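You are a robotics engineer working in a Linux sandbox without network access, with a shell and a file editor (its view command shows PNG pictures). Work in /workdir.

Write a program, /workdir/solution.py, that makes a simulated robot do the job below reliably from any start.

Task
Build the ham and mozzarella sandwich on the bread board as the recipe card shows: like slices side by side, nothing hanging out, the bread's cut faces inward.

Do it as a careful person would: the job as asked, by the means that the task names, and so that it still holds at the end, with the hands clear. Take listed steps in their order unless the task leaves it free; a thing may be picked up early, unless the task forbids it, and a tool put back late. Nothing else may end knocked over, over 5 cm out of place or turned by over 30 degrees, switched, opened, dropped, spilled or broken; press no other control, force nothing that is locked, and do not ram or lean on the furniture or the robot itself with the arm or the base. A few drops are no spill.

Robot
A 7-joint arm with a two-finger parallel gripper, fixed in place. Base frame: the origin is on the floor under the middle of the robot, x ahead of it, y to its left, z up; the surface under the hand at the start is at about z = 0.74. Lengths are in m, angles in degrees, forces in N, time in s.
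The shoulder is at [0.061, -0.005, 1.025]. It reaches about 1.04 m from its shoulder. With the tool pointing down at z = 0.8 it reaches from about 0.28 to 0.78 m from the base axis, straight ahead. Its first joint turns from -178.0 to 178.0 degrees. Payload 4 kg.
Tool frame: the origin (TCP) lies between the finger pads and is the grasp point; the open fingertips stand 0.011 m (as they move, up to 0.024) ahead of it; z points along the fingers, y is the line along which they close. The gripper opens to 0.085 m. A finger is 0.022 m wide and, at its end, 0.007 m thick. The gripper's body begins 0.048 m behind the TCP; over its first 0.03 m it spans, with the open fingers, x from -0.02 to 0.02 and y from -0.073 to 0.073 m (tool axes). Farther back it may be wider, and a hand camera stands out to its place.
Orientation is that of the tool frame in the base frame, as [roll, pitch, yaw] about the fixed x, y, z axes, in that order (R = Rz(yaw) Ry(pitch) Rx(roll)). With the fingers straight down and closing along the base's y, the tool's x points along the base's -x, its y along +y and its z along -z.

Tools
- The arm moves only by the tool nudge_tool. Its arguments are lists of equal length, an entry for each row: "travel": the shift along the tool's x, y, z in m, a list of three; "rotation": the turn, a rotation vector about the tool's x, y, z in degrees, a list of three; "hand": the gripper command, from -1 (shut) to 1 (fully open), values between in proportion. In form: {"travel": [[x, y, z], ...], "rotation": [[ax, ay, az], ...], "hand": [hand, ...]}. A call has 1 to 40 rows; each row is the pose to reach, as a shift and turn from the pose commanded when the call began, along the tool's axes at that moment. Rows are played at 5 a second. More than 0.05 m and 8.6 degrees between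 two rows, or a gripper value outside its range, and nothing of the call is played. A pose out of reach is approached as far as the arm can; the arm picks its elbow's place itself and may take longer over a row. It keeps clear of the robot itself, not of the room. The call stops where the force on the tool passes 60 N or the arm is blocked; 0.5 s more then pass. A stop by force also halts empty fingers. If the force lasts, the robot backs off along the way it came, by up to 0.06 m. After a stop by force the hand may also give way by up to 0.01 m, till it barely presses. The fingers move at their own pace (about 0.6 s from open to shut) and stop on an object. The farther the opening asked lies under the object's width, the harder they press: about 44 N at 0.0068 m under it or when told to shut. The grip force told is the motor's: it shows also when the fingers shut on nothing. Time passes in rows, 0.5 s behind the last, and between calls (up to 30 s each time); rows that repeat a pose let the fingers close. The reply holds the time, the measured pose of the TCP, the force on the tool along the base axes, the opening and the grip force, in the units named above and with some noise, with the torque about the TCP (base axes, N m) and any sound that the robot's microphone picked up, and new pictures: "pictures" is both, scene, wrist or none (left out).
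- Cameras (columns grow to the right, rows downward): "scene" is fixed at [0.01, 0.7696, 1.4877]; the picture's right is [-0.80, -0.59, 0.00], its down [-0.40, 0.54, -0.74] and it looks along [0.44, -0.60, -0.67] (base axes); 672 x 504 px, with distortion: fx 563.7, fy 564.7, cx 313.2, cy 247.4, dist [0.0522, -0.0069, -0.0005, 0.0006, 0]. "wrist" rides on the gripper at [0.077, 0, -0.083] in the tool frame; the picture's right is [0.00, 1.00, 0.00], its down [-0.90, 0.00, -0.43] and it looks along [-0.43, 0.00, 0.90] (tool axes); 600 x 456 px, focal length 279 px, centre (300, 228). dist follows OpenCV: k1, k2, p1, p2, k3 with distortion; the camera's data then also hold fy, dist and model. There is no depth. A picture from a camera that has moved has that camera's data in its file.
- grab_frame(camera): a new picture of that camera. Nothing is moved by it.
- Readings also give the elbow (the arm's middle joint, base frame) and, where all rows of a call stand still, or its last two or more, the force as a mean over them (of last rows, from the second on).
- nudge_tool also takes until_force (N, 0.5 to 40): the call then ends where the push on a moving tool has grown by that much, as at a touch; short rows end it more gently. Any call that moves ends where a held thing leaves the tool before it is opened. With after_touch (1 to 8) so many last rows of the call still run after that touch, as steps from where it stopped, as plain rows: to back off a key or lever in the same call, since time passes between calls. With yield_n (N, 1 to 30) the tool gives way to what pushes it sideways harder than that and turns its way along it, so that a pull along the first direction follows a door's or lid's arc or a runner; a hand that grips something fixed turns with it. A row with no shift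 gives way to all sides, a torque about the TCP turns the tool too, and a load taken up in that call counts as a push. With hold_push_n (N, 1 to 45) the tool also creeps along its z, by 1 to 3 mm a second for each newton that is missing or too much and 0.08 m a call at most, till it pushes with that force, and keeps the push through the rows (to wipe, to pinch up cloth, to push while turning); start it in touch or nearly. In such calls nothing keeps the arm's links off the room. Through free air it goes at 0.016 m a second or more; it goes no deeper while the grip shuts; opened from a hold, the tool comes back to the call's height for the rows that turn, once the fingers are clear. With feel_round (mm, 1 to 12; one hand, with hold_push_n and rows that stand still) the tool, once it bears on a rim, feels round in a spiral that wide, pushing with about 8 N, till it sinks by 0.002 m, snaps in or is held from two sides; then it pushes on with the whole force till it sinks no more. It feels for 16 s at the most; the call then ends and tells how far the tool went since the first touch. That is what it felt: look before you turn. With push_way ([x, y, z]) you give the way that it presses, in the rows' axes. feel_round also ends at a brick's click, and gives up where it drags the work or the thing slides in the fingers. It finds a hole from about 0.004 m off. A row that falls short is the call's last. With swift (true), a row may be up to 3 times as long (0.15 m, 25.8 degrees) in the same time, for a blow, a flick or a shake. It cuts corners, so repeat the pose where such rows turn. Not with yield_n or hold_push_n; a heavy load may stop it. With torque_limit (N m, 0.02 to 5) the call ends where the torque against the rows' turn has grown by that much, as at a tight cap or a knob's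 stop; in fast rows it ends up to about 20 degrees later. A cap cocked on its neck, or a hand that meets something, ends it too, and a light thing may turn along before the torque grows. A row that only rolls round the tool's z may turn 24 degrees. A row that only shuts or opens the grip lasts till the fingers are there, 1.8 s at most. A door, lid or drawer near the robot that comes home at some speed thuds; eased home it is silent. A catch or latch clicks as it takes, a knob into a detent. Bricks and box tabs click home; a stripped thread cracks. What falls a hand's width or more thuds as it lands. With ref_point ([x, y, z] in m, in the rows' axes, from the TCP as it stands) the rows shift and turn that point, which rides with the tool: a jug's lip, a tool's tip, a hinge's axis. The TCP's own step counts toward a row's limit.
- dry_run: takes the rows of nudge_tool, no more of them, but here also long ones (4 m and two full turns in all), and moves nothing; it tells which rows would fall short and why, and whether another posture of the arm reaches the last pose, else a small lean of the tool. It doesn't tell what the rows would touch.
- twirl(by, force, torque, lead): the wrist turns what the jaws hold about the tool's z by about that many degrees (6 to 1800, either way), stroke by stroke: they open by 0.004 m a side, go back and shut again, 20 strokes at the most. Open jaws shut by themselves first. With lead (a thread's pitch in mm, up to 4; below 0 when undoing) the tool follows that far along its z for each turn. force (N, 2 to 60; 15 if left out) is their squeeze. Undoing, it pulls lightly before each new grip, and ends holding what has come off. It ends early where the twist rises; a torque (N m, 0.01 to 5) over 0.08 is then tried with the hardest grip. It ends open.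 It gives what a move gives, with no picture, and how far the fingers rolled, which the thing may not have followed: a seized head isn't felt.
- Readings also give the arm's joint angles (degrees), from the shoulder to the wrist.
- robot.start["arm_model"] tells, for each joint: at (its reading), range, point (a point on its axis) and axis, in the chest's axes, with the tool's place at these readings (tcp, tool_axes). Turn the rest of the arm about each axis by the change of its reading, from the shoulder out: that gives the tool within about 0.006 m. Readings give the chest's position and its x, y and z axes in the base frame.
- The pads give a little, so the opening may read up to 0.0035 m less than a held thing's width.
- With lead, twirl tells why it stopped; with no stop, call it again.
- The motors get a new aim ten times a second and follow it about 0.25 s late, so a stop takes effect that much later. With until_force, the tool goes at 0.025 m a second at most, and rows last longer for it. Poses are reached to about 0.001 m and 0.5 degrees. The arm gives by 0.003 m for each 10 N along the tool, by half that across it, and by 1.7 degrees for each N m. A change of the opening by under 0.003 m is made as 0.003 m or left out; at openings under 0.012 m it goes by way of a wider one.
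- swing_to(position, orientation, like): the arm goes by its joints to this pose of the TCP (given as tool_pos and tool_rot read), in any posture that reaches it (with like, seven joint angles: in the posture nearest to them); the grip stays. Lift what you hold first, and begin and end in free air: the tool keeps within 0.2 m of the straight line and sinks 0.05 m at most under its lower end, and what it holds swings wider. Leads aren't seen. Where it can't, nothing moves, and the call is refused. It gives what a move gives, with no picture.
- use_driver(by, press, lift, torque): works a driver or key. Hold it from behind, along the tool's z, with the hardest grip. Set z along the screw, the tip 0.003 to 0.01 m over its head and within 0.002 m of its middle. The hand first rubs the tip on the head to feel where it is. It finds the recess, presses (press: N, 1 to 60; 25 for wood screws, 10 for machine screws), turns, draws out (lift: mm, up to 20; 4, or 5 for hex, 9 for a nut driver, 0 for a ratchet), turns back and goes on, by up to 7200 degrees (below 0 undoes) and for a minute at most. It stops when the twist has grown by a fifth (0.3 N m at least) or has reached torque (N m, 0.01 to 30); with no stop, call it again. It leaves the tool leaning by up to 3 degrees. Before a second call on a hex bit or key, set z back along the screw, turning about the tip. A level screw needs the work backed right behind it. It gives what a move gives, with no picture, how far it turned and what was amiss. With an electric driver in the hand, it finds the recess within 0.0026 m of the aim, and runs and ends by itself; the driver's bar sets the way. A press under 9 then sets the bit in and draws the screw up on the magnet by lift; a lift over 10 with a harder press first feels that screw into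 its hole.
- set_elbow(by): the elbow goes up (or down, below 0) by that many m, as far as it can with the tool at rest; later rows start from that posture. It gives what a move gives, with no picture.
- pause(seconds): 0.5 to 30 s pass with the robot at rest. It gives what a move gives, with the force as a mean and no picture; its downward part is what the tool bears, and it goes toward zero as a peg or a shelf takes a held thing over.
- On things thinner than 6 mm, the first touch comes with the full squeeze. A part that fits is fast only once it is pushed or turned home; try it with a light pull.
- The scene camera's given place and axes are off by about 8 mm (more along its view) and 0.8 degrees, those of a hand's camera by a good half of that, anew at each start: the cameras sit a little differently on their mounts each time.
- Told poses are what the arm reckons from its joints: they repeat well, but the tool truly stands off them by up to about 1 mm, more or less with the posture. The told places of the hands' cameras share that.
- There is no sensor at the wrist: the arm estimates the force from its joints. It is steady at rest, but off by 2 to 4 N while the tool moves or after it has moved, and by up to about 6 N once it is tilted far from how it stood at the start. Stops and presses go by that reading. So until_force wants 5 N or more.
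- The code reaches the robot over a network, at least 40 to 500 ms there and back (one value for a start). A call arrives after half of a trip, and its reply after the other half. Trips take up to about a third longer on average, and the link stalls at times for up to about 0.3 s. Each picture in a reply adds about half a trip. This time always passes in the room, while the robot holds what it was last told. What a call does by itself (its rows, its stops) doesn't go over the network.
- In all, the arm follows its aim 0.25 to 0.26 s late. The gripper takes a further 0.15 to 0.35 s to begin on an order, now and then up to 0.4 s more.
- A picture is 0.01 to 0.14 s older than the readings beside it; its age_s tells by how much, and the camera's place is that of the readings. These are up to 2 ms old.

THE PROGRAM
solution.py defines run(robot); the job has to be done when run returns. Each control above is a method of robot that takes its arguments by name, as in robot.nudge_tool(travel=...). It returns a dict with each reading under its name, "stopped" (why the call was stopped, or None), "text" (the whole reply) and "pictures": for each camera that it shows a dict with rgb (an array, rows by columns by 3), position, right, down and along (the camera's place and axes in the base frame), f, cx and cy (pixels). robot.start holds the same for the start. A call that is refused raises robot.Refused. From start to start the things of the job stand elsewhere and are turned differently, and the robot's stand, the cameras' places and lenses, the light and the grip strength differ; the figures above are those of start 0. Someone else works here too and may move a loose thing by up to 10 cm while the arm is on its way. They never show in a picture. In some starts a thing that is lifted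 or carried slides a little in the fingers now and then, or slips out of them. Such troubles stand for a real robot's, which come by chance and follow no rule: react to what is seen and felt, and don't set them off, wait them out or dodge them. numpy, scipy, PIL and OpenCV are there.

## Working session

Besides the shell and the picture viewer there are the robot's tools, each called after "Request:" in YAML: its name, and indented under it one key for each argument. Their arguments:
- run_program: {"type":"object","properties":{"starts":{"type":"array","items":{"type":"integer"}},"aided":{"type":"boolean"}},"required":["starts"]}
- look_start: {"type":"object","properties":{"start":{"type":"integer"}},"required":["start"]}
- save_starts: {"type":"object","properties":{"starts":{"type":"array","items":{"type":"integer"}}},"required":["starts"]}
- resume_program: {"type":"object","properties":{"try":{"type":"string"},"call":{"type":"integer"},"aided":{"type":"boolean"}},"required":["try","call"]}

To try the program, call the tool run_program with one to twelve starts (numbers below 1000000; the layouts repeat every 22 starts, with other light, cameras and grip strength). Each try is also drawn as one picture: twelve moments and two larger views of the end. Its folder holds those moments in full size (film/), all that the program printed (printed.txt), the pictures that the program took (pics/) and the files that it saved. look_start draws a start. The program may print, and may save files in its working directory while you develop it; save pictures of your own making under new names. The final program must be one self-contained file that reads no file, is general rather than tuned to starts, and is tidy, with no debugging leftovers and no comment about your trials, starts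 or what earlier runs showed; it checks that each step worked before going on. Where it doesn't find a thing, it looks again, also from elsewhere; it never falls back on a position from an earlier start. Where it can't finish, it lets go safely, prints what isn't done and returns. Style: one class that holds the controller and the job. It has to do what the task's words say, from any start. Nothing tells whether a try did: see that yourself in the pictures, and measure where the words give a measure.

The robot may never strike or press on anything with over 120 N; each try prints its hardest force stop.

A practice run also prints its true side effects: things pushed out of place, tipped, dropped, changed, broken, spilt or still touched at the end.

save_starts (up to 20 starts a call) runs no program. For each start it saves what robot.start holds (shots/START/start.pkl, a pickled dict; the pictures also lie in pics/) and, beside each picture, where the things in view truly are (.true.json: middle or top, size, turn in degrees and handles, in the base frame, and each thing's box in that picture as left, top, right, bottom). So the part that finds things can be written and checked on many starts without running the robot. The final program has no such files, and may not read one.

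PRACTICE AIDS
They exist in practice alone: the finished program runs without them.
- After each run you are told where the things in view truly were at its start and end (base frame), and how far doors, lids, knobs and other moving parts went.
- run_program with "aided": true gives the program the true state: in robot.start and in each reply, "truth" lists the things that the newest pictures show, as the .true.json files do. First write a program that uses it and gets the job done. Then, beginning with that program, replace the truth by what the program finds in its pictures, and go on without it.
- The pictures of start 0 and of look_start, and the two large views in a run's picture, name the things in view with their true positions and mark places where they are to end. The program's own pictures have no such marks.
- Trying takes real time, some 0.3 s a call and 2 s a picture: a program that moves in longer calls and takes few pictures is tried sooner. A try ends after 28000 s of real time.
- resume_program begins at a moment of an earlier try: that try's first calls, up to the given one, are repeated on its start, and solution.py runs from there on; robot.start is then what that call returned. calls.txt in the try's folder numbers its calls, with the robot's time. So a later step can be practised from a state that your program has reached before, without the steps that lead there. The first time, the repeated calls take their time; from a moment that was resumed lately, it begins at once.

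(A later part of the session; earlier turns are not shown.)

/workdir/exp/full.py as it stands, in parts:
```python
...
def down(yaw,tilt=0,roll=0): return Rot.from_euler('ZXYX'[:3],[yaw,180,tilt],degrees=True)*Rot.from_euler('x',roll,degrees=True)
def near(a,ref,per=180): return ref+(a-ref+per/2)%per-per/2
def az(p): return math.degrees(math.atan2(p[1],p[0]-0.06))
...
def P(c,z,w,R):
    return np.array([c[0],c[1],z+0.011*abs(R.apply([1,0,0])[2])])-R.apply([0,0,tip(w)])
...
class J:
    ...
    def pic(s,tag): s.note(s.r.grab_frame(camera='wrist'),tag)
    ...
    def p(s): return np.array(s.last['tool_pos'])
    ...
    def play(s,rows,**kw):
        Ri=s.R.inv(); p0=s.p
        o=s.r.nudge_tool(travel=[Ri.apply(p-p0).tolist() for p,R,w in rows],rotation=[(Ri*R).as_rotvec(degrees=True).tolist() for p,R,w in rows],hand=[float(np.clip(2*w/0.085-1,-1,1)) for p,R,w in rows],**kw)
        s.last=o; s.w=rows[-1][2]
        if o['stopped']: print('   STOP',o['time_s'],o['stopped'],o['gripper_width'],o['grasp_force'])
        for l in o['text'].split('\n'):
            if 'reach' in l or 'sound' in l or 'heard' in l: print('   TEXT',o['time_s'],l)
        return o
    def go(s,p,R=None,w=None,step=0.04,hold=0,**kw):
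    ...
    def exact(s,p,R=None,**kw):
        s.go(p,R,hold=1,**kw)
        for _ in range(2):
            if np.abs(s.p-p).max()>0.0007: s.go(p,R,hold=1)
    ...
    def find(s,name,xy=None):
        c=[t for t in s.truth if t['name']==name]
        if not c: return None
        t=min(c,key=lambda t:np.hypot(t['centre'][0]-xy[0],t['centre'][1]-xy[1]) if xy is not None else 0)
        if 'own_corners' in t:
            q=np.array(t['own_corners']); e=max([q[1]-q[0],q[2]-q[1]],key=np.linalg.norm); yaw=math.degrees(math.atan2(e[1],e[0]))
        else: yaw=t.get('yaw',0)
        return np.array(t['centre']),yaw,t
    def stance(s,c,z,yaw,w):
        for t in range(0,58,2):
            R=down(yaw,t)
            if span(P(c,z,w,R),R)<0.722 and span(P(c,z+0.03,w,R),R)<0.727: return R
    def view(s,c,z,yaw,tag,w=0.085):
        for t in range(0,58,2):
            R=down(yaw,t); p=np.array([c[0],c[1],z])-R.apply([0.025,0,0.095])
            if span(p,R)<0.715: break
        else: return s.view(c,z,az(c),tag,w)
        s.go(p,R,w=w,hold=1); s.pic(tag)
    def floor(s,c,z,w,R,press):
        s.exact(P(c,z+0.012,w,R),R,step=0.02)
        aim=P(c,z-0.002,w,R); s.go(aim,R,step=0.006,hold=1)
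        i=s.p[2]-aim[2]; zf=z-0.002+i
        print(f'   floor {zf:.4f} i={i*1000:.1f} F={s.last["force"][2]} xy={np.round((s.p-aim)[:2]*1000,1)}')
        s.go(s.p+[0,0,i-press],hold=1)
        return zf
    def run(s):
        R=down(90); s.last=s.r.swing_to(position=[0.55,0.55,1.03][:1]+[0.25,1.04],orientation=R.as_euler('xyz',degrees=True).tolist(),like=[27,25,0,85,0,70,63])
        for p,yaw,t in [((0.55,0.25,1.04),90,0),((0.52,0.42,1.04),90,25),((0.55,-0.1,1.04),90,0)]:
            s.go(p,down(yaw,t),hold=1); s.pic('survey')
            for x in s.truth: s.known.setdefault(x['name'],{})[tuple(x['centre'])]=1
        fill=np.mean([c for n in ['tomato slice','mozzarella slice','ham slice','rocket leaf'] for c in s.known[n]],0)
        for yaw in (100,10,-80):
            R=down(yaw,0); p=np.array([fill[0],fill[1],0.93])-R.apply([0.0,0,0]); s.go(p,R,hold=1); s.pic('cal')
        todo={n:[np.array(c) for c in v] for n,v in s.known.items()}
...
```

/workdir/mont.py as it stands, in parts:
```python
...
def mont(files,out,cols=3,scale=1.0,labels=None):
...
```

```bash
cd /workdir && ls runs/013_start11 | head -100 && ls runs/013_start16 | wc -l && cat runs/013_start16/printed.txt | cut -c1-220 | head -150; cat mont.py crop.py
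```

```text
calls.txt
film
film.png
log.jsonl
pics
printed.txt
solution.py
w000.png
w001.png
w002.png
w003.png
w004.png
w005.png
w006.png
w007.png
w008.png
w009.png
w010.png
w011.png
w012.png
w013.png
w014.png
w015.png
w016.png
w017.png
w018.png
w019.png
w020.png
w021.png
w022.png
w023.png
w024.png
w025.png
w026.png
w027.png
w028.png
w029.png
w030.png
w031.png
w032.png
w033.png
w034.png
w035.png
w036.png
w037.png
w038.png
w039.png
w040.png
w041.png
w042.png
w043.png
w044.png
w045.png
w046.png
w047.png
w048.png
w049.png
w050.png
w051.png
w052.png
w053.png
w054.png
w055.png
w056.png
w057.png
w058.png
w059.png
w060.png
w061.png
w062.png
w063.png
w064.png
w065.png
w066.png
w067.png
w068.png
w069.png
w070.png
w071.png
w072.png
w073.png
w074.png
w075.png
w076.png
w077.png
w078.png
w079.png
w080.png
94
   floor 0.7561 i=2.1 F=3.7 xy=[ 0.5 -0.3]
== roll bottom 0 [0.534 0.455 0.753]
   yaw 78 tilt 0 shift 0
   STOP 43.8 stopped in row 4: the held thing left the tool; the commanded pose is now the measured one 0.0544 0.4
   grip t=43.8 p=[0.5337, 0.4551, 0.7715] F=[1.0, -0.2, 1.0] w=0.0544 g=0.4
   lift t=46.0 p=[0.5231, 0.4451, 0.81] F=[1.5, -0.4, -0.4] w=0.0528 g=0.1
   NOT LIFTED {'name': 'roll bottom', 'centre': [0.522, 0.446, 0.753], 'size': [0.144, 0.06, 0.018], 'yaw': -102.0, 'tilt': 0, 'foot_top_z': [0.744, 0.762]}
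   yaw 78 tilt 0 shift 0
   STOP 52.5 stopped in row 4: the held thing left the tool; the commanded pose is now the measured one 0.054 1.1
   grip t=52.5 p=[0.5221, 0.4462, 0.7712] F=[1.3, -0.9, 1.3] w=0.054 g=1.1
   lift t=54.0 p=[0.5105, 0.4349, 0.8101] F=[0.6, 0.0, 0.2] w=0.0544 g=1.4
   hover t=57.6 p=[0.6665, 0.1431, 0.8034] F=[0.2, -1.0, 0.3] w=0.0544 g=1.9
   held {'name': 'roll bottom', 'centre': [0.666, 0.143, 0.785], 'size': [0.144, 0.06, 0.018], 'yaw': 170.0, 'tilt': 0, 'foot_top_z': [0.776, 0.795]}
   set t=59.6 p=[0.6663, 0.1429, 0.784] F=[0.5, -1.1, 0.8] w=0.0544 g=1.2
   ERR along 0.0 across 0.0 yaw 0 z 0.765  0 | roll [([0.666, 0.143, 0.765], 170.0)]
== courgette slice 0 [0.7   0.419 0.747]
   yaw 78 tilt 12 shift 0
   floor 0.7441 i=2.1 F=2.1 xy=[1.  0.1]
   grip t=74.9 p=[0.6997, 0.4151, 0.768] F=[0.4, -0.6, -1.5] w=0.0472 g=2.1
   lift t=76.6 p=[0.6862, 0.4068, 0.8225] F=[1.4, -1.3, -2.4] w=0.0468 g=1.8
   hover t=80.2 p=[0.6621, 0.1433, 0.8185] F=[1.6, -0.5, 1.3] w=0.0468 g=1.8
   held {'name': 'courgette slice', 'centre': [0.667, 0.142, 0.798], 'size': [0.13, 0.048, 0.007], 'yaw': 171.0, 'tilt': 0, 'foot_top_z': [0.794, 0.801]}
   set t=82.1 p=[0.6619, 0.1435, 0.7988] F=[0.9, -0.4, 0.2] w=0.0468 g=1.3
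   ERR along 0.0 across 0.0 yaw 0 z 0.778  0 | roll [([0.666, 0.143, 0.765], 170.0)]
== tomato slice 0.029 [ 0.571 -0.112  0.748]
   yaw 2 tilt 0 shift 0
   floor 0.7440 i=2.0 F=5.8 xy=[0.6 0.1]
   STOP 96.3 stopped in row 4: the held thing left the tool; the commanded pose is now the measured one 0.0556 0.0
   grip t=96.3 p=[0.571, -0.1118, 0.7656] F=[0.7, 1.1, 0.4] w=0.0556 g=0.0
   STOP 98.1 stopped in row 5: the held thing left the tool; the commanded pose is now the measured one 0.0464 0.2
   lift t=98.1 p=[0.557, -0.1087, 0.8254] F=[1.5, -0.3, -1.1] w=0.0464 g=0.2
   NOT LIFTED {'name': 'tomato slice', 'centre': [0.562, -0.11, 0.748], 'size': [0.05, 0.05, 0.008], 'yaw': -44.0, 'tilt': 0, 'foot_top_z': [0.744, 0.752]}
   yaw 2 tilt 0 shift 0
   floor 0.7441 i=2.1 F=4.1 xy=[ 0.7 -0.3]
   STOP 108.2 stopped in row 4: the held thing left the tool; the commanded pose is now the measured one 0.0468 0.6
   grip t=108.2 p=[0.563, -0.1102, 0.7667] F=[1.6, -1.1, -1.5] w=0.0468 g=0.6
   lift t=110.1 p=[0.5467, -0.1067, 0.8281] F=[1.0, -1.2, -1.2] w=0.0464 g=0.5
   hover t=115.6 p=[0.6941, 0.1375, 0.8235] F=[0.3, -0.6, -0.6] w=0.0464 g=0.6
   held {'name': 'tomato slice', 'centre': [0.693, 0.137, 0.805], 'size': [0.05, 0.05, 0.008], 'yaw': -55.0, 'tilt': 0, 'foot_top_z': [0.8, 0.809]}
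   set t=117.5 p=[0.6946, 0.1379, 0.8035] F=[0.3, -1.4, 1.8] w=0.0468 g=0.9
   ERR along -0.6 across -0.1 yaw -45 z 0.785  0 | roll [([0.666, 0.143, 0.765], 170.0)]
== tomato slice -0.029 [ 0.575 -0.22   0.748]
   yaw 2 tilt 0 shift 0
   floor 0.7442 i=2.2 F=4.6 xy=[ 0.  -0.9]
   grip t=132.1 p=[0.575, -0.2208, 0.7671] F=[0.9, -0.9, 0.6] w=0.0448 g=2.2
   lift t=134.1 p=[0.5618, -0.2141, 0.8275] F=[0.5, -0.2, 1.5] w=0.0448 g=1.6
   hover t=139.9 p=[0.6375, 0.1482, 0.8234] F=[0.9, -0.9, 0.6] w=0.0448 g=1.6
   held {'name': 'tomato slice', 'centre': [0.638, 0.148, 0.804], 'size': [0.05, 0.05, 0.008], 'yaw': -1.0, 'tilt': 1, 'foot_top_z': [0.8, 0.809]}
   set t=141.9 p=[0.6374, 0.1473, 0.8044] F=[1.7, 0.2, 2.4] w=0.0448 g=1.9
   ERR along -0.3 across -1.1 yaw 10 z 0.785  0 | roll [([0.666, 0.143, 0.765], 170.0)]
== mozzarella slice 0.029 [ 0.643 -0.109  0.749]
   yaw 2 tilt 0 shift 0
   floor 0.7440 i=2.0 F=5.8 xy=[-0.1  0. ]
   grip t=157.3 p=[0.6428, -0.1089, 0.7665] F=[0.9, -1.4, 2.0] w=0.0476 g=3.3
   lift t=159.2 p=[0.6285, -0.106, 0.835] F=[0.4, -0.9, 0.1] w=0.0472 g=2.8
   hover t=163.2 p=[0.6949, 0.1379, 0.8318] F=[0.3, -0.2, 0.1] w=0.0472 g=2.9
   held {'name': 'mozzarella slice', 'centre': [0.695, 0.138, 0.813], 'corners': [[0.677, 0.121, 0.811], [0.709, 0.116, 0.813], [0.719, 0.15, 0.815], [0.678, 0.157, 0.812]], 'top_z': 0.818}
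   set t=165.3 p=[0.6942, 0.1376, 0.8118] F=[1.4, -0.4, 2.1] w=0.0472 g=3.1
   ERR along -0.6 across -0.1 yaw 10 z 0.794   | roll [([0.666, 0.143, 0.765], 170.0)]
== mozzarella slice -0.029 [ 0.648 -0.217  0.749]
   yaw 2 tilt 0 shift 0
   floor 0.7439 i=1.9 F=4.1 xy=[0.3 0. ]
   grip t=181.2 p=[0.6485, -0.2171, 0.7667] F=[-0.3, -1.4, 1.2] w=0.048 g=2.4
   lift t=183.1 p=[0.6346, -0.2115, 0.8354] F=[1.4, -0.2, 0.3] w=0.0476 g=2.3
   hover t=187.7 p=[0.6377, 0.1477, 0.8315] F=[1.3, -0.5, 0.6] w=0.0476 g=2.6
   held {'name': 'mozzarella slice', 'centre': [0.637, 0.147, 0.809], 'corners': [[0.617, 0.131, 0.81], [0.654, 0.128, 0.809], [0.657, 0.164, 0.809], [0.621, 0.167, 0.81]], 'top_z': 0.816}
   set t=189.7 p=[0.6381, 0.1486, 0.813] F=[1.1, -0.3, 4.0] w=0.048 g=2.8
   ERR along 0.6 across 0.1 yaw 10 z 0.794   | roll [([0.666, 0.143, 0.765], 170.0)]
== ham slice 0.033 [ 0.721 -0.106  0.745]
   yaw 3 tilt 0 shift 0
   floor 0.7461 i=3.6 F=6.3 xy=[0.1 0.2]
   grip t=204.1 p=[0.7231, -0.1301, 0.7697] F=[1.4, -1.0, 5.2] w=0.0 g=16.9
   lift t=206.9 p=[0.7072, -0.1282, 0.8951] F=[1.2, -0.4, -1.4] w=0.0 g=17.2
   NOT LIFTED {'name': 'ham slice', 'centre': [0.721, -0.107, 0.745], 'corners': [[0.693, -0.076, 0.745], [0.694, -0.14, 0.745], [0.75, -0.139, 0.745], [0.748, -0.074, 0.745]], 'top_z': 0.745, 'own_corners': [[0.693, -0.
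   yaw 1 tilt 0 shift 0
   floor 0.7457 i=3.2 F=4.5 xy=[0.8 0.1]
   grip t=215.7 p=[0.7217, -0.082, 0.7698] F=[0.2, -1.2, 4.7] w=0.0032 g=21.0
   lift t=218.4 p=[0.7042, -0.08, 0.8939] F=[2.3, -0.1, -0.9] w=0.0032 g=20.1
   yaw2 67.8667717608501
   hover t=221.5 p=[0.7193, 0.134, 0.8827] F=[1.0, -0.3, -0.5] w=0.0032 g=20.2
   ERR along -1.4 across -0.5 yaw -3 z 0.798 1.0  | roll [([0.666, 0.143, 0.765], 170.0)]
== ham slice -0.033 [ 0.725 -0.214  0.745]
   yaw 3 tilt 0 shift 0
   floor 0.7458 i=3.3 F=4.3 xy=[ 0.2 -0. ]
   grip t=244.6 p=[0.7263, -0.2385, 0.7698] F=[0.1, -0.2, 2.7] w=0.0 g=16.5
   lift t=247.3 p=[0.7114, -0.235, 0.8945] F=[1.9, -0.8, 0.8] w=0.0 g=17.4
   NOT LIFTED {'name': 'ham slice', 'centre': [0.725, -0.216, 0.745], 'corners': [[0.696, -0.184, 0.745], [0.699, -0.248, 0.745], [0.754, -0.246, 0.745], [0.752, -0.182, 0.745]], 'top_z': 0.745, 'own_corners': [[0.696, -
   yaw 3 tilt 0 shift 0
   floor 0.7460 i=3.5 F=6.3 xy=[ 1.2 -0.6]
   grip t=257.2 p=[0.7249, -0.1919, 0.7697] F=[-1.2, -0.6, 5.5] w=0.0 g=17.2
   lift t=260.0 p=[0.7083, -0.1857, 0.8941] F=[1.1, -0.5, 0.3] w=0.0 g=17.2
   NOT LIFTED {'name': 'ham slice', 'centre': [0.726, -0.212, 0.745], 'corners': [[0.696, -0.181, 0.745], [0.7, -0.245, 0.745], [0.755, -0.242, 0.745], [0.752, -0.178, 0.745]], 'top_z': 0.745, 'own_corners': [[0.696, -0.
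   yaw 4 tilt 0 shift 0
   floor 0.7462 i=3.7 F=5.9 xy=[0.5 0.2]
   grip t=271.2 p=[0.7287, -0.236, 0.7697] F=[1.7, 0.8, 3.8] w=0.0 g=16.1
   lift t=273.9 p=[0.7124, -0.232, 0.8954] F=[1.1, -1.4, 0.9] w=0.0 g=16.1
   NOT LIFTED {'name': 'ham slice', 'centre': [0.726, -0.211, 0.745], 'corners': [[0.696, -0.18, 0.745], [0.7, -0.244, 0.745], [0.755, -0.241, 0.745], [0.752, -0.177, 0.745]], 'top_z': 0.745, 'own_corners': [[0.696, -0.1
   yaw2 65.46134587671492
   hover t=278.9 p=[0.613, 0.1522, 0.8823] F=[1.6, -0.8, 1.2] w=0.0 g=16.0
   ERR along 67.2 across 2.0 yaw 1 z 0.798 1.0  | roll [([0.666, 0.143, 0.765], 170.0)]
== rocket leaf 0.033 [ 0.791 -0.103  0.745]
   floor 0.7439 i=1.9 F=4.7 xy=[ 0.3 -0.1]
   pushed t=301.1 p=[0.7624, -0.1038, 0.77] F=[2.6, -0.4, 1.3] w=0.024 g=0.1
   yaw -86 tilt 0 shift 0
   floor 0.7441 i=2.1 F=4.1 xy=[ 0.2 -1. ]
   grip t=317.3 p=[0.7392, -0.1054, 0.7682] F=[0.6, -0.5, 2.0] w=0.0172 g=0.7
   lift t=319.7 p=[0.7247, -0.103, 0.8479] F=[0.0, -0.9, 0.3] w=0.0172 g=0.1
   hover t=324.0 p=[0.6985, 0.1373, 0.8433] F=[-0.2, -1.7, 0.0] w=0.0172 g=0.1
   held {'name': 'rocket leaf', 'centre': [0.697, 0.137, 0.829], 'corners': [[0.665, 0.135, 0.831], [0.728, 0.127, 0.834], [0.729, 0.139, 0.832], [0.666, 0.146, 0.834]], 'top_z': 0.837, 'own_corners': [[0.673, 0.132, 0.8
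   set t=326.1 p=[0.6987, 0.1372, 0.8254] F=[-0.1, -0.8, 0.4] w=0.0172 g=0.0
   ERR along -0.4 across -0.4 yaw 2 z 0.804 1.0  | roll [([0.666, 0.143, 0.765], 170.0)]
== rocket leaf -0.033 [ 0.795 -0.211  0.745]
   floor 0.7440 i=2.0 F=2.2 xy=[ 0.5 -0.3]
   pushed t=343.0 p=[0.74, -0.2128, 0.7697] F=[3.0, -0.4, 4.6] w=0.0244 g=0.0
   MOVED [ 0.72037527 -0.21404591  0.745     ] {'name': 'rocket leaf', 'centre': [0.715, -0.214, 0.747], 'corners': [[0.7, -0.19, 0.748], [0.711, -0.247, 0.748], [0.724, -0.245, 0.747], [0.726, -0.188, 0.748]], 'top_z': 
   yaw -85 tilt 0 shift 0
   floor 0.7461 i=4.1 F=4.8 xy=[0.6 0.1]
   grip t=368.2 p=[0.7152, -0.214, 0.7704] F=[1.0, -1.2, 0.6] w=0.0192 g=0.1
   lift t=370.4 p=[0.7013, -0.2089, 0.8489] F=[0.0, -0.6, -2.0] w=0.0192 g=0.0
   hover t=375.2 p=[0.6335, 0.1482, 0.8437] F=[0.7, -0.7, 1.8] w=0.0192 g=0.0
   held {'name': 'rocket leaf', 'centre': [0.633, 0.147, 0.827], 'corners': [[0.601, 0.144, 0.825], [0.664, 0.137, 0.835], [0.665, 0.149, 0.834], [0.602, 0.155, 0.83]], 'top_z': 0.837, 'own_corners': [[0.609, 0.141, 0.82
   set t=377.1 p=[0.6332, 0.1483, 0.8254] F=[1.0, -0.1, 0.9] w=0.0192 g=0.1
   ERR along 0.2 across -3.8 yaw 4 z 0.802 1.0  | roll [([0.666, 0.143, 0.765], 170.0)]
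== roll top 0 [0.617 0.437 0.756]
   yaw 78 tilt 0 shift 0
   floor 0.7441 i=2.1 F=3.9 xy=[0.1 0.1]
   grip t=394.0 p=[0.6173, 0.4367, 0.7666] F=[1.6, -0.6, 1.8] w=0.0508 g=2.9
   lift t=396.2 p=[0.6052, 0.4278, 0.8471] F=[0.3, -0.5, 1.0] w=0.0508 g=3.1
   hover t=399.9 p=[0.6661, 0.1431, 0.8445] F=[1.0, 0.1, -0.3] w=0.0508 g=2.9
   held {'name': 'roll top', 'centre': [0.667, 0.143, 0.835], 'size': [0.144, 0.06, 0.025], 'yaw': 170.0, 'tilt': 0, 'foot_top_z': [0.822, 0.847]}
   set t=401.8 p=[0.6657, 0.1433, 0.8252] F=[1.1, -0.5, 0.8] w=0.0508 g=3.4
   ERR along -1.0 across -0.2 yaw 0 z 0.814  2 | roll [([0.666, 0.143, 0.765], 170.0)]
............................................................................................................................................................................................................................
import sys,cv2,numpy as np
def mont(files,out,cols=3,scale=1.0,labels=None):
    ims=[cv2.imread(f) if isinstance(f,str) else f for f in files]
    h=max(i.shape[0] for i in ims); w=max(i.shape[1] for i in ims)
    rows=(len(ims)+cols-1)//cols
    M=np.zeros((rows*h,cols*w,3),np.uint8)
    for k,i in enumerate(ims):
        i=i.copy()
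        if labels: cv2.putText(i,str(labels[k]),(4,18),0,0.6,(0,255,255),2)
        M[k//cols*h:k//cols*h+i.shape[0],k%cols*w:k%cols*w+i.shape[1]]=i
    if scale!=1: M=cv2.resize(M,None,fx=scale,fy=scale,interpolation=cv2.INTER_AREA if scale<1 else cv2.INTER_CUBIC)
    cv2.imwrite(out,M)
if __name__=='__main__':
    mont(sys.argv[4:],sys.argv[1],int(sys.argv[2]),float(sys.argv[3]),[f.split('/')[-1][:-4] for f in sys.argv[4:]])
import sys,glob,cv2,os
from mont import mont
# usage: crop.py rundir pattern cols [x0 y0 x1 y1] [scale]
d,pat,cols=sys.argv[1],sys.argv[2],int(sys.argv[3])
x0,y0,x1,y1=map(int,sys.argv[4:8]) if len(sys.argv)>7 else (150,130,450,400)
sc=float(sys.argv[8]) if len(sys.argv)>8 else 1
fs=sorted(glob.glob(os.path.join(d,pat)))
mont([cv2.imread(f)[y0:y1,x0:x1] for f in fs],'my/a.png',cols,sc,[os.path.basename(f)[:-4].replace('x_','') for f in fs])
```

View /workdir/start0/pics/000_scene.png

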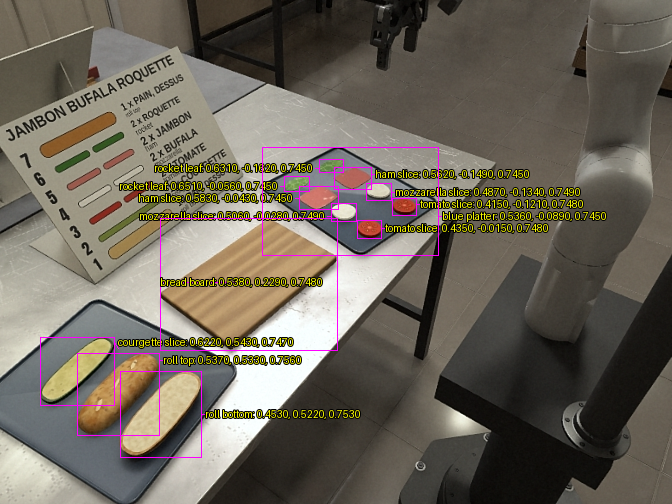

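```bash
cd /workdir && python -c "
import json
from mont import mont
for st in (11,16):
    L=[json.loads(l) for l in open(f'runs/013_start{st}/log.jsonl')]
    print([(x['k'],x['tag']) for x in L][:14])
    mont([f'runs/013_start{st}/w{x[\"k\"]:03d}.png' for x in L[:9]],f'my/s{st}.png',3,0.8,[f'{x[\"k\"]} {x[\"tag\"]}' for x in L[:9]])
print(L[0]['cam'])
"
```

```text
[(0, 'start'), (1, 'survey'), (2, 'survey'), (3, 'survey'), (4, 'cal'), (5, 'cal'), (6, 'cal'), (7, 'board'), (8, 'find roll bottom'), (9, 'grip roll bottom'), (10, 'lift roll bottom'), (11, 'hover roll bottom'), (12, 'placed roll bottom'), (13, 'find courgette slice')]
[(0, 'start'), (1, 'survey'), (2, 'survey'), (3, 'survey'), (4, 'cal'), (5, 'cal'), (6, 'cal'), (7, 'board'), (8, 'find roll bottom'), (9, 'grip roll bottom'), (10, 'lift roll bottom'), (11, 'find roll bottom'), (12, 'grip roll bottom'), (13, 'lift roll bottom')]
{'position': [0.3362, 0.273, 1.0962], 'right': [-0.0015, 1.0, 0.0011], 'down': [0.9026, 0.0008, 0.4304], 'along': [0.4304, 0.0017, -0.9026], 'f': 278.8, 'cx': 300.0, 'cy': 228.0, 'age_s': 0.041}
```

View /workdir/my/s11.png

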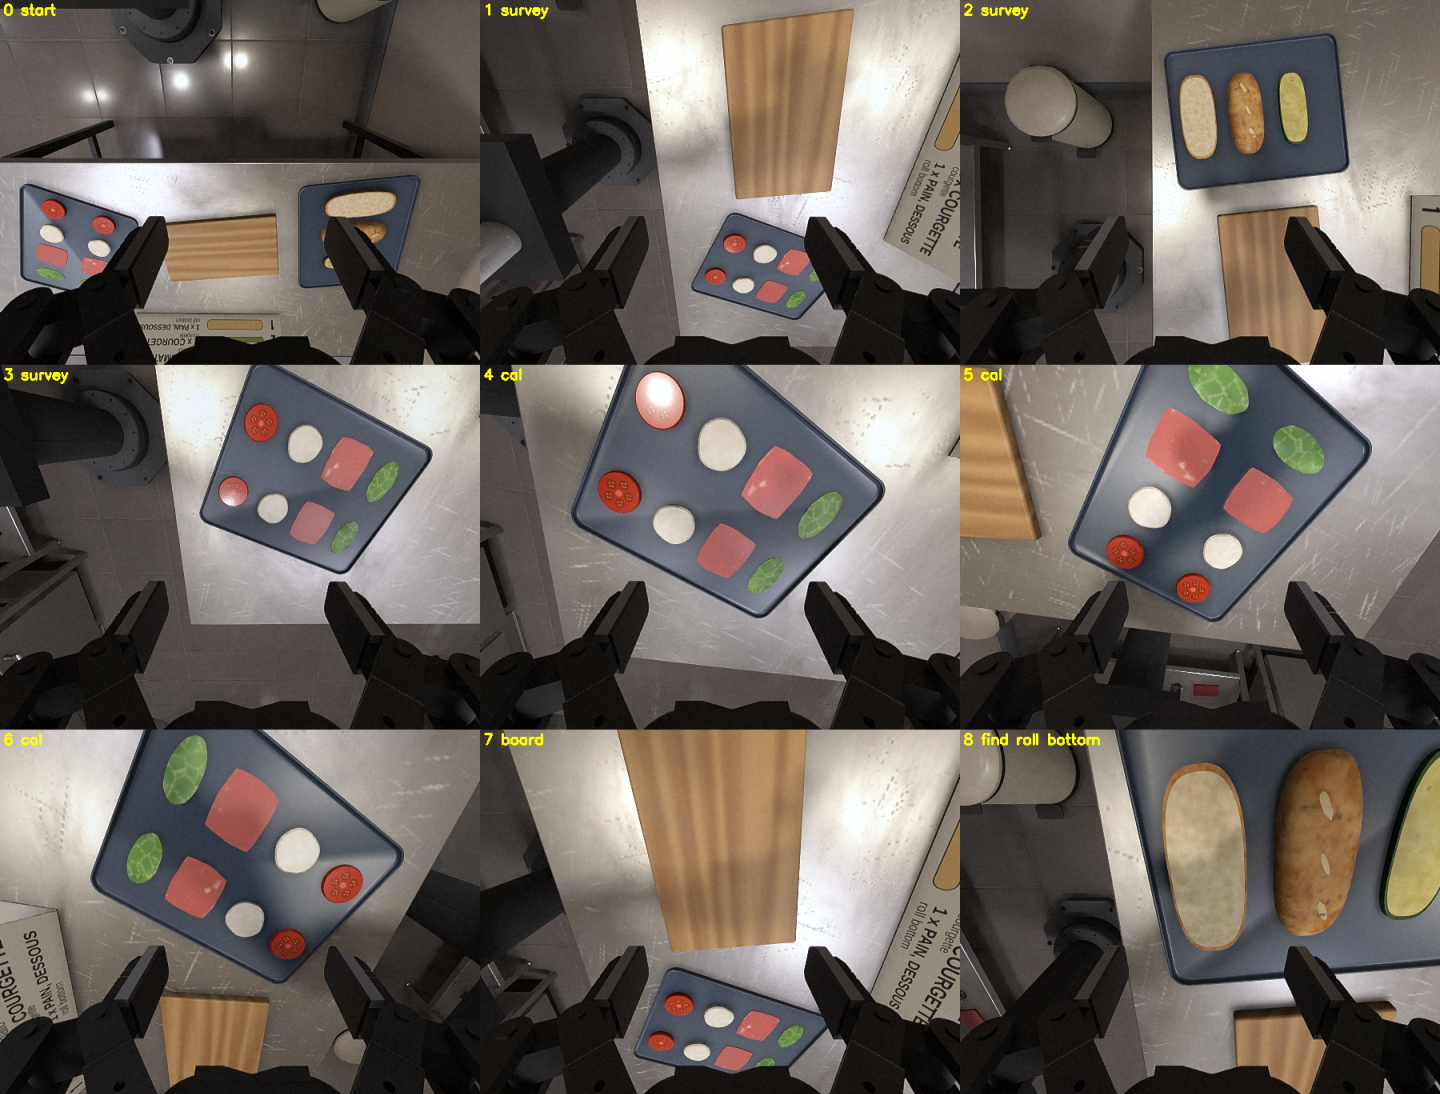

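View /workdir/my/s16.png

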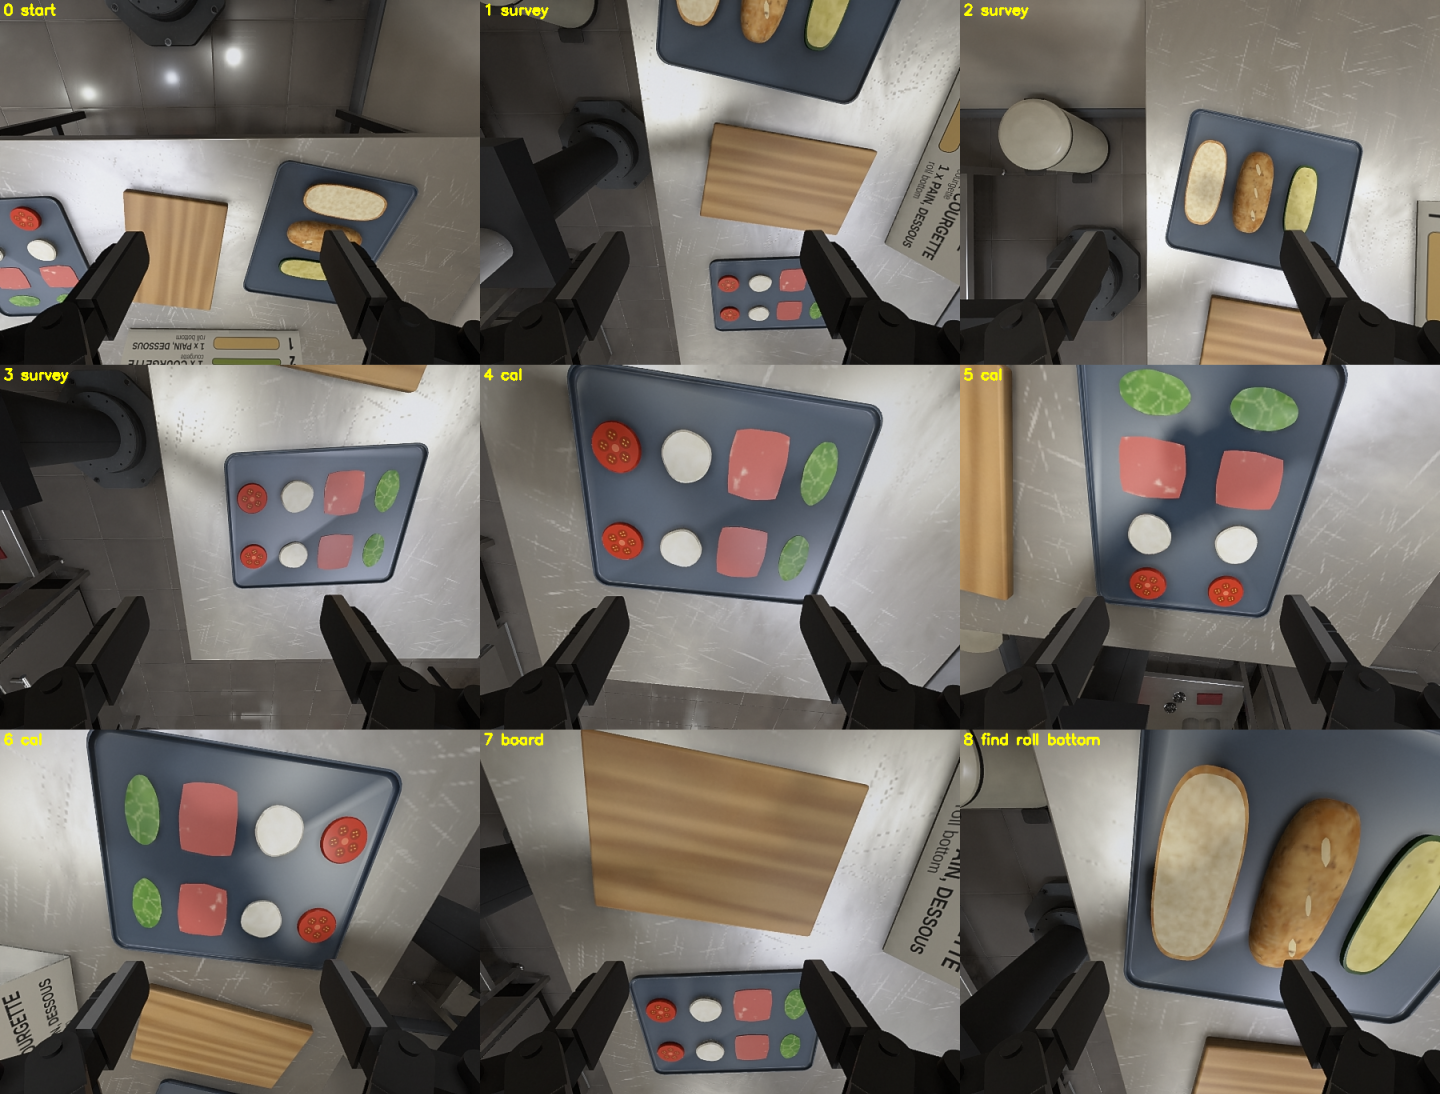

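```bash
cd /workdir && python -c "
import json,cv2
from mont import mont
for st in (11,16):
    L=[json.loads(l) for l in open(f'runs/013_start{st}/log.jsonl')]
    S=[x for x in L if x['tag'].startswith('placed') or x['tag']=='end']
    mont([cv2.imread(f'runs/013_start{st}/w{x[\"k\"]:03d}.png')[0:380,130:470] for x in S],f'my/s{st}.png',4,1,[f'{x[\"k\"]} {x[\"tag\"]}' for x in S])
    S=[x for x in L if x['tag'].startswith('hover')]
    mont([cv2.imread(f'runs/013_start{st}/w{x[\"k\"]:03d}.png')[60:440,130:470] for x in S],f'my/h{st}.png',4,1,[f'{x[\"k\"]} {x[\"tag\"]}' for x in S])
"
```

```text
(no output)
```

View /workdir/my/s16.png

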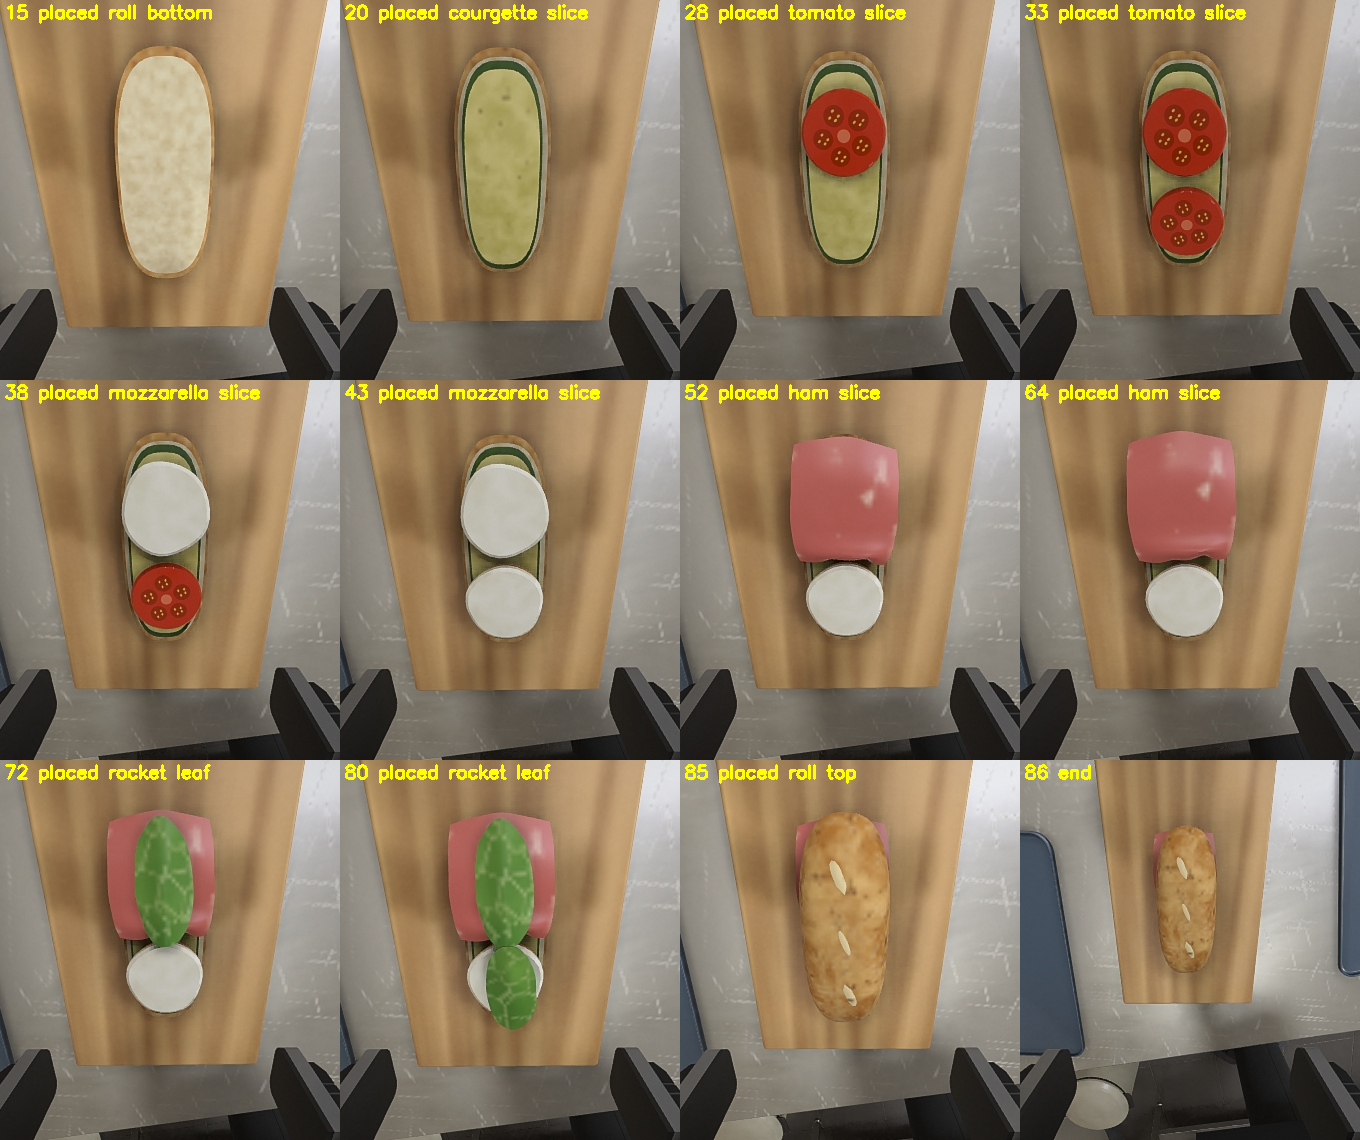

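View /workdir/my/h16.png

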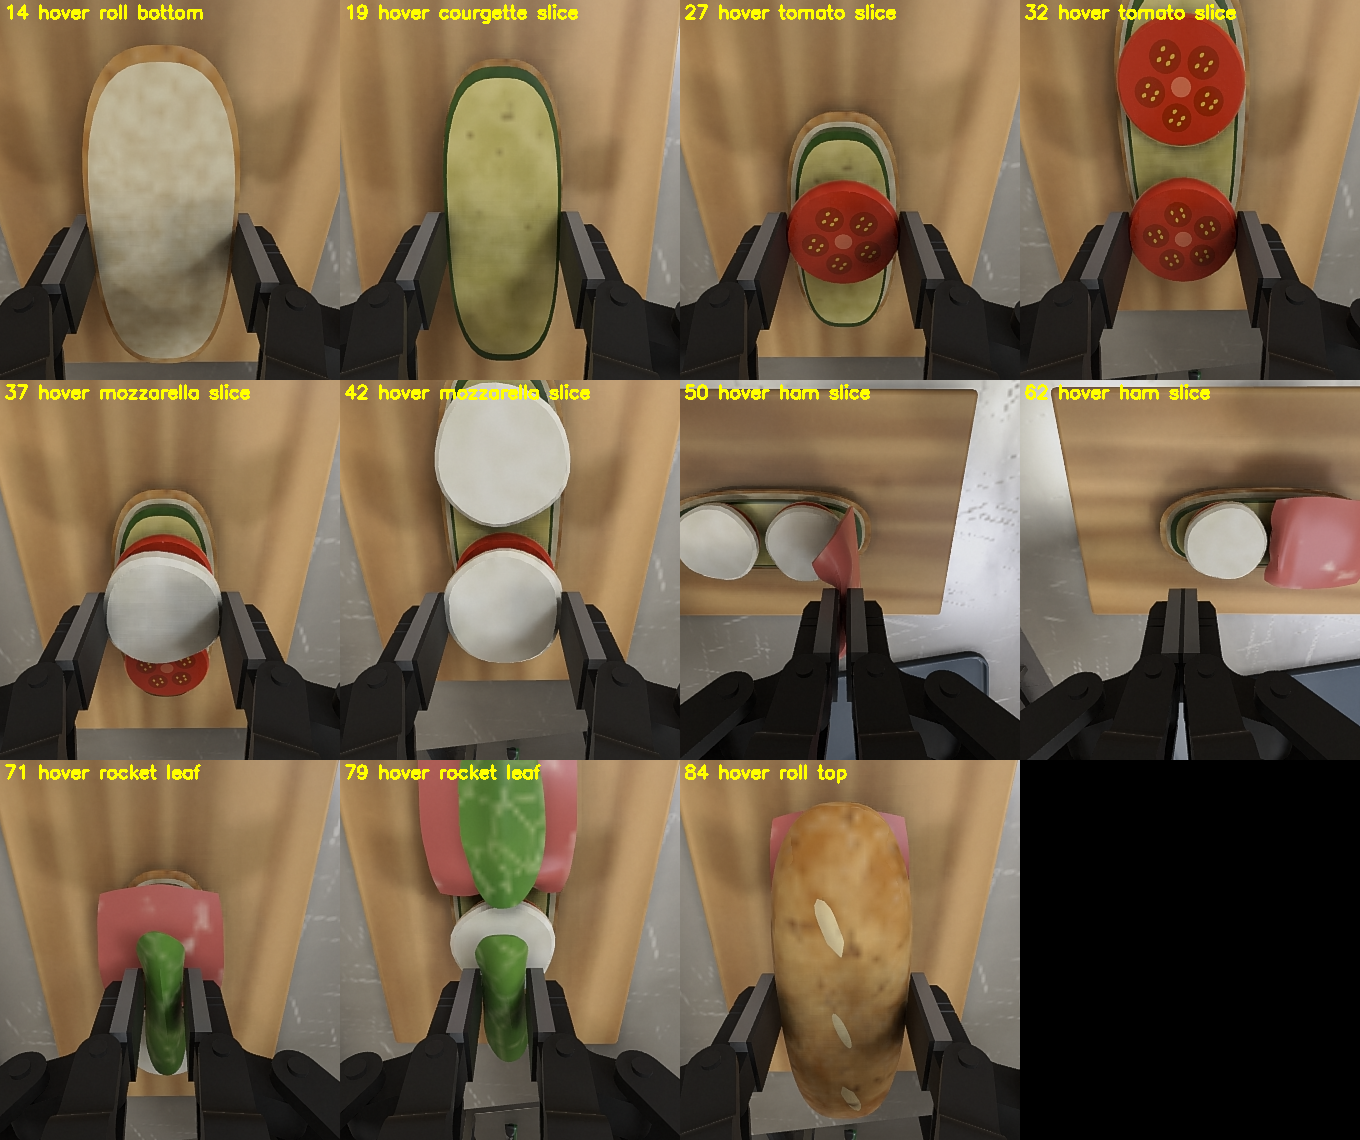

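```bash
cd /workdir && python - <<'E'
s=open('exp/full.py').read()
base=s[:s.index('    def run(s):')]
open('exp/base.py','w').write(base)
E
cat > exp/e10.py <<'E'
    def run(s):
        R=down(90); s.last=s.r.swing_to(position=[0.55,0.0,1.04],orientation=R.as_euler('xyz',degrees=True).tolist(),like=[0,25,0,85,0,70,90])
        s.go((0.55,-0.1,1.04),down(90),hold=1); s.pic('survey')
        hams=[np.array(t['centre']) for t in s.truth if t['name']=='ham slice']
        V=[(4,0.0025,None),(4,0.001,6),(8,0.0025,None),(0,0.001,9)]
        k=0
        for rep in range(3):
          for roll,press,push in V:
            i=k%2; sg=1 if (k//2+rep)%2==0 else -1; k+=1
            if rep==1: i=1-i
            s.view(hams[i],0.75,0,'find'); c,a,t=s.find('ham slice',hams[i])
            yaw=near(a+90,az(c)); v=sg*down(yaw).apply([0,1,0])[:2]; g=c[:2]+0.025*v
            R0=s.stance(g,0.745,yaw,0); tilt=math.degrees(math.asin(R0.apply([1,0,0])[2]))
            ax=np.cross([0,0,1],np.r_[v,0]); R=Rot.from_rotvec(ax*math.radians(roll))*R0
            low=0.019*math.sin(math.radians(roll))
            s.go(P(g,0.775,0.024,R),R,w=0.024)
            s.floor(g,0.744+low,0.024,R,press)
            F=s.last['force'][2]
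            kw=dict(hold_push_n=push) if push else {}
            s.play([(s.p,s.R,0)]*6,**kw)
            w=s.last['gripper_width']; z=s.p[2]
            s.go(P(g,0.82,0,R0),R0,step=0.015); s.pic('lift'); f=s.find('ham slice',c)
            ok=f[0][2]>0.76
            msg=f'RES roll{roll} press{press} push{push} tilt{tilt:.0f} F{F} w{w} g{s.last["grasp_force"]} ok={ok}'
            if ok:
                q=hams[i][:2]; R=R0; top=0.744; e=0.0205; a0=e-0.042
                s.exact(P(q+a0*v,top+0.061,0,R),R,step=0.03)
                s.play([(P(q+(a0+(e-a0)*j/10)*v,top+0.054-0.046*j/10,0,R),R,0) for j in range(11)])
                s.go(P(q+e*v,top+0.0045,0,R),R)
                s.play([(P(q+(e+w/3)*v,top+0.0045,0,R),R,w) for w in (0.014,0.028) for _ in range(3)])
                s.go(s.p+[0,0,0.03],step=0.015); s.view(hams[i],0.75,0,'placed'); f=s.find('ham slice',q)
                d=f[0][:2]-q; msg+=' err %.1f %.1f yaw %.0f open %s top %s'%(d@v*1000,np.cross(np.r_[v,0],np.r_[d,0])[2]*1000,near(f[1]-a,0),f[2].get('lies_open'),f[2].get('top_z'))
            print(msg); s.res.append(msg)
def run(robot):
    j=J(robot); j.res=[]
    try: j.run()
    finally: print('\n'.join(j.res))
E
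cat exp/base.py exp/e10.py > solution.py
```

```text
(no output)
```

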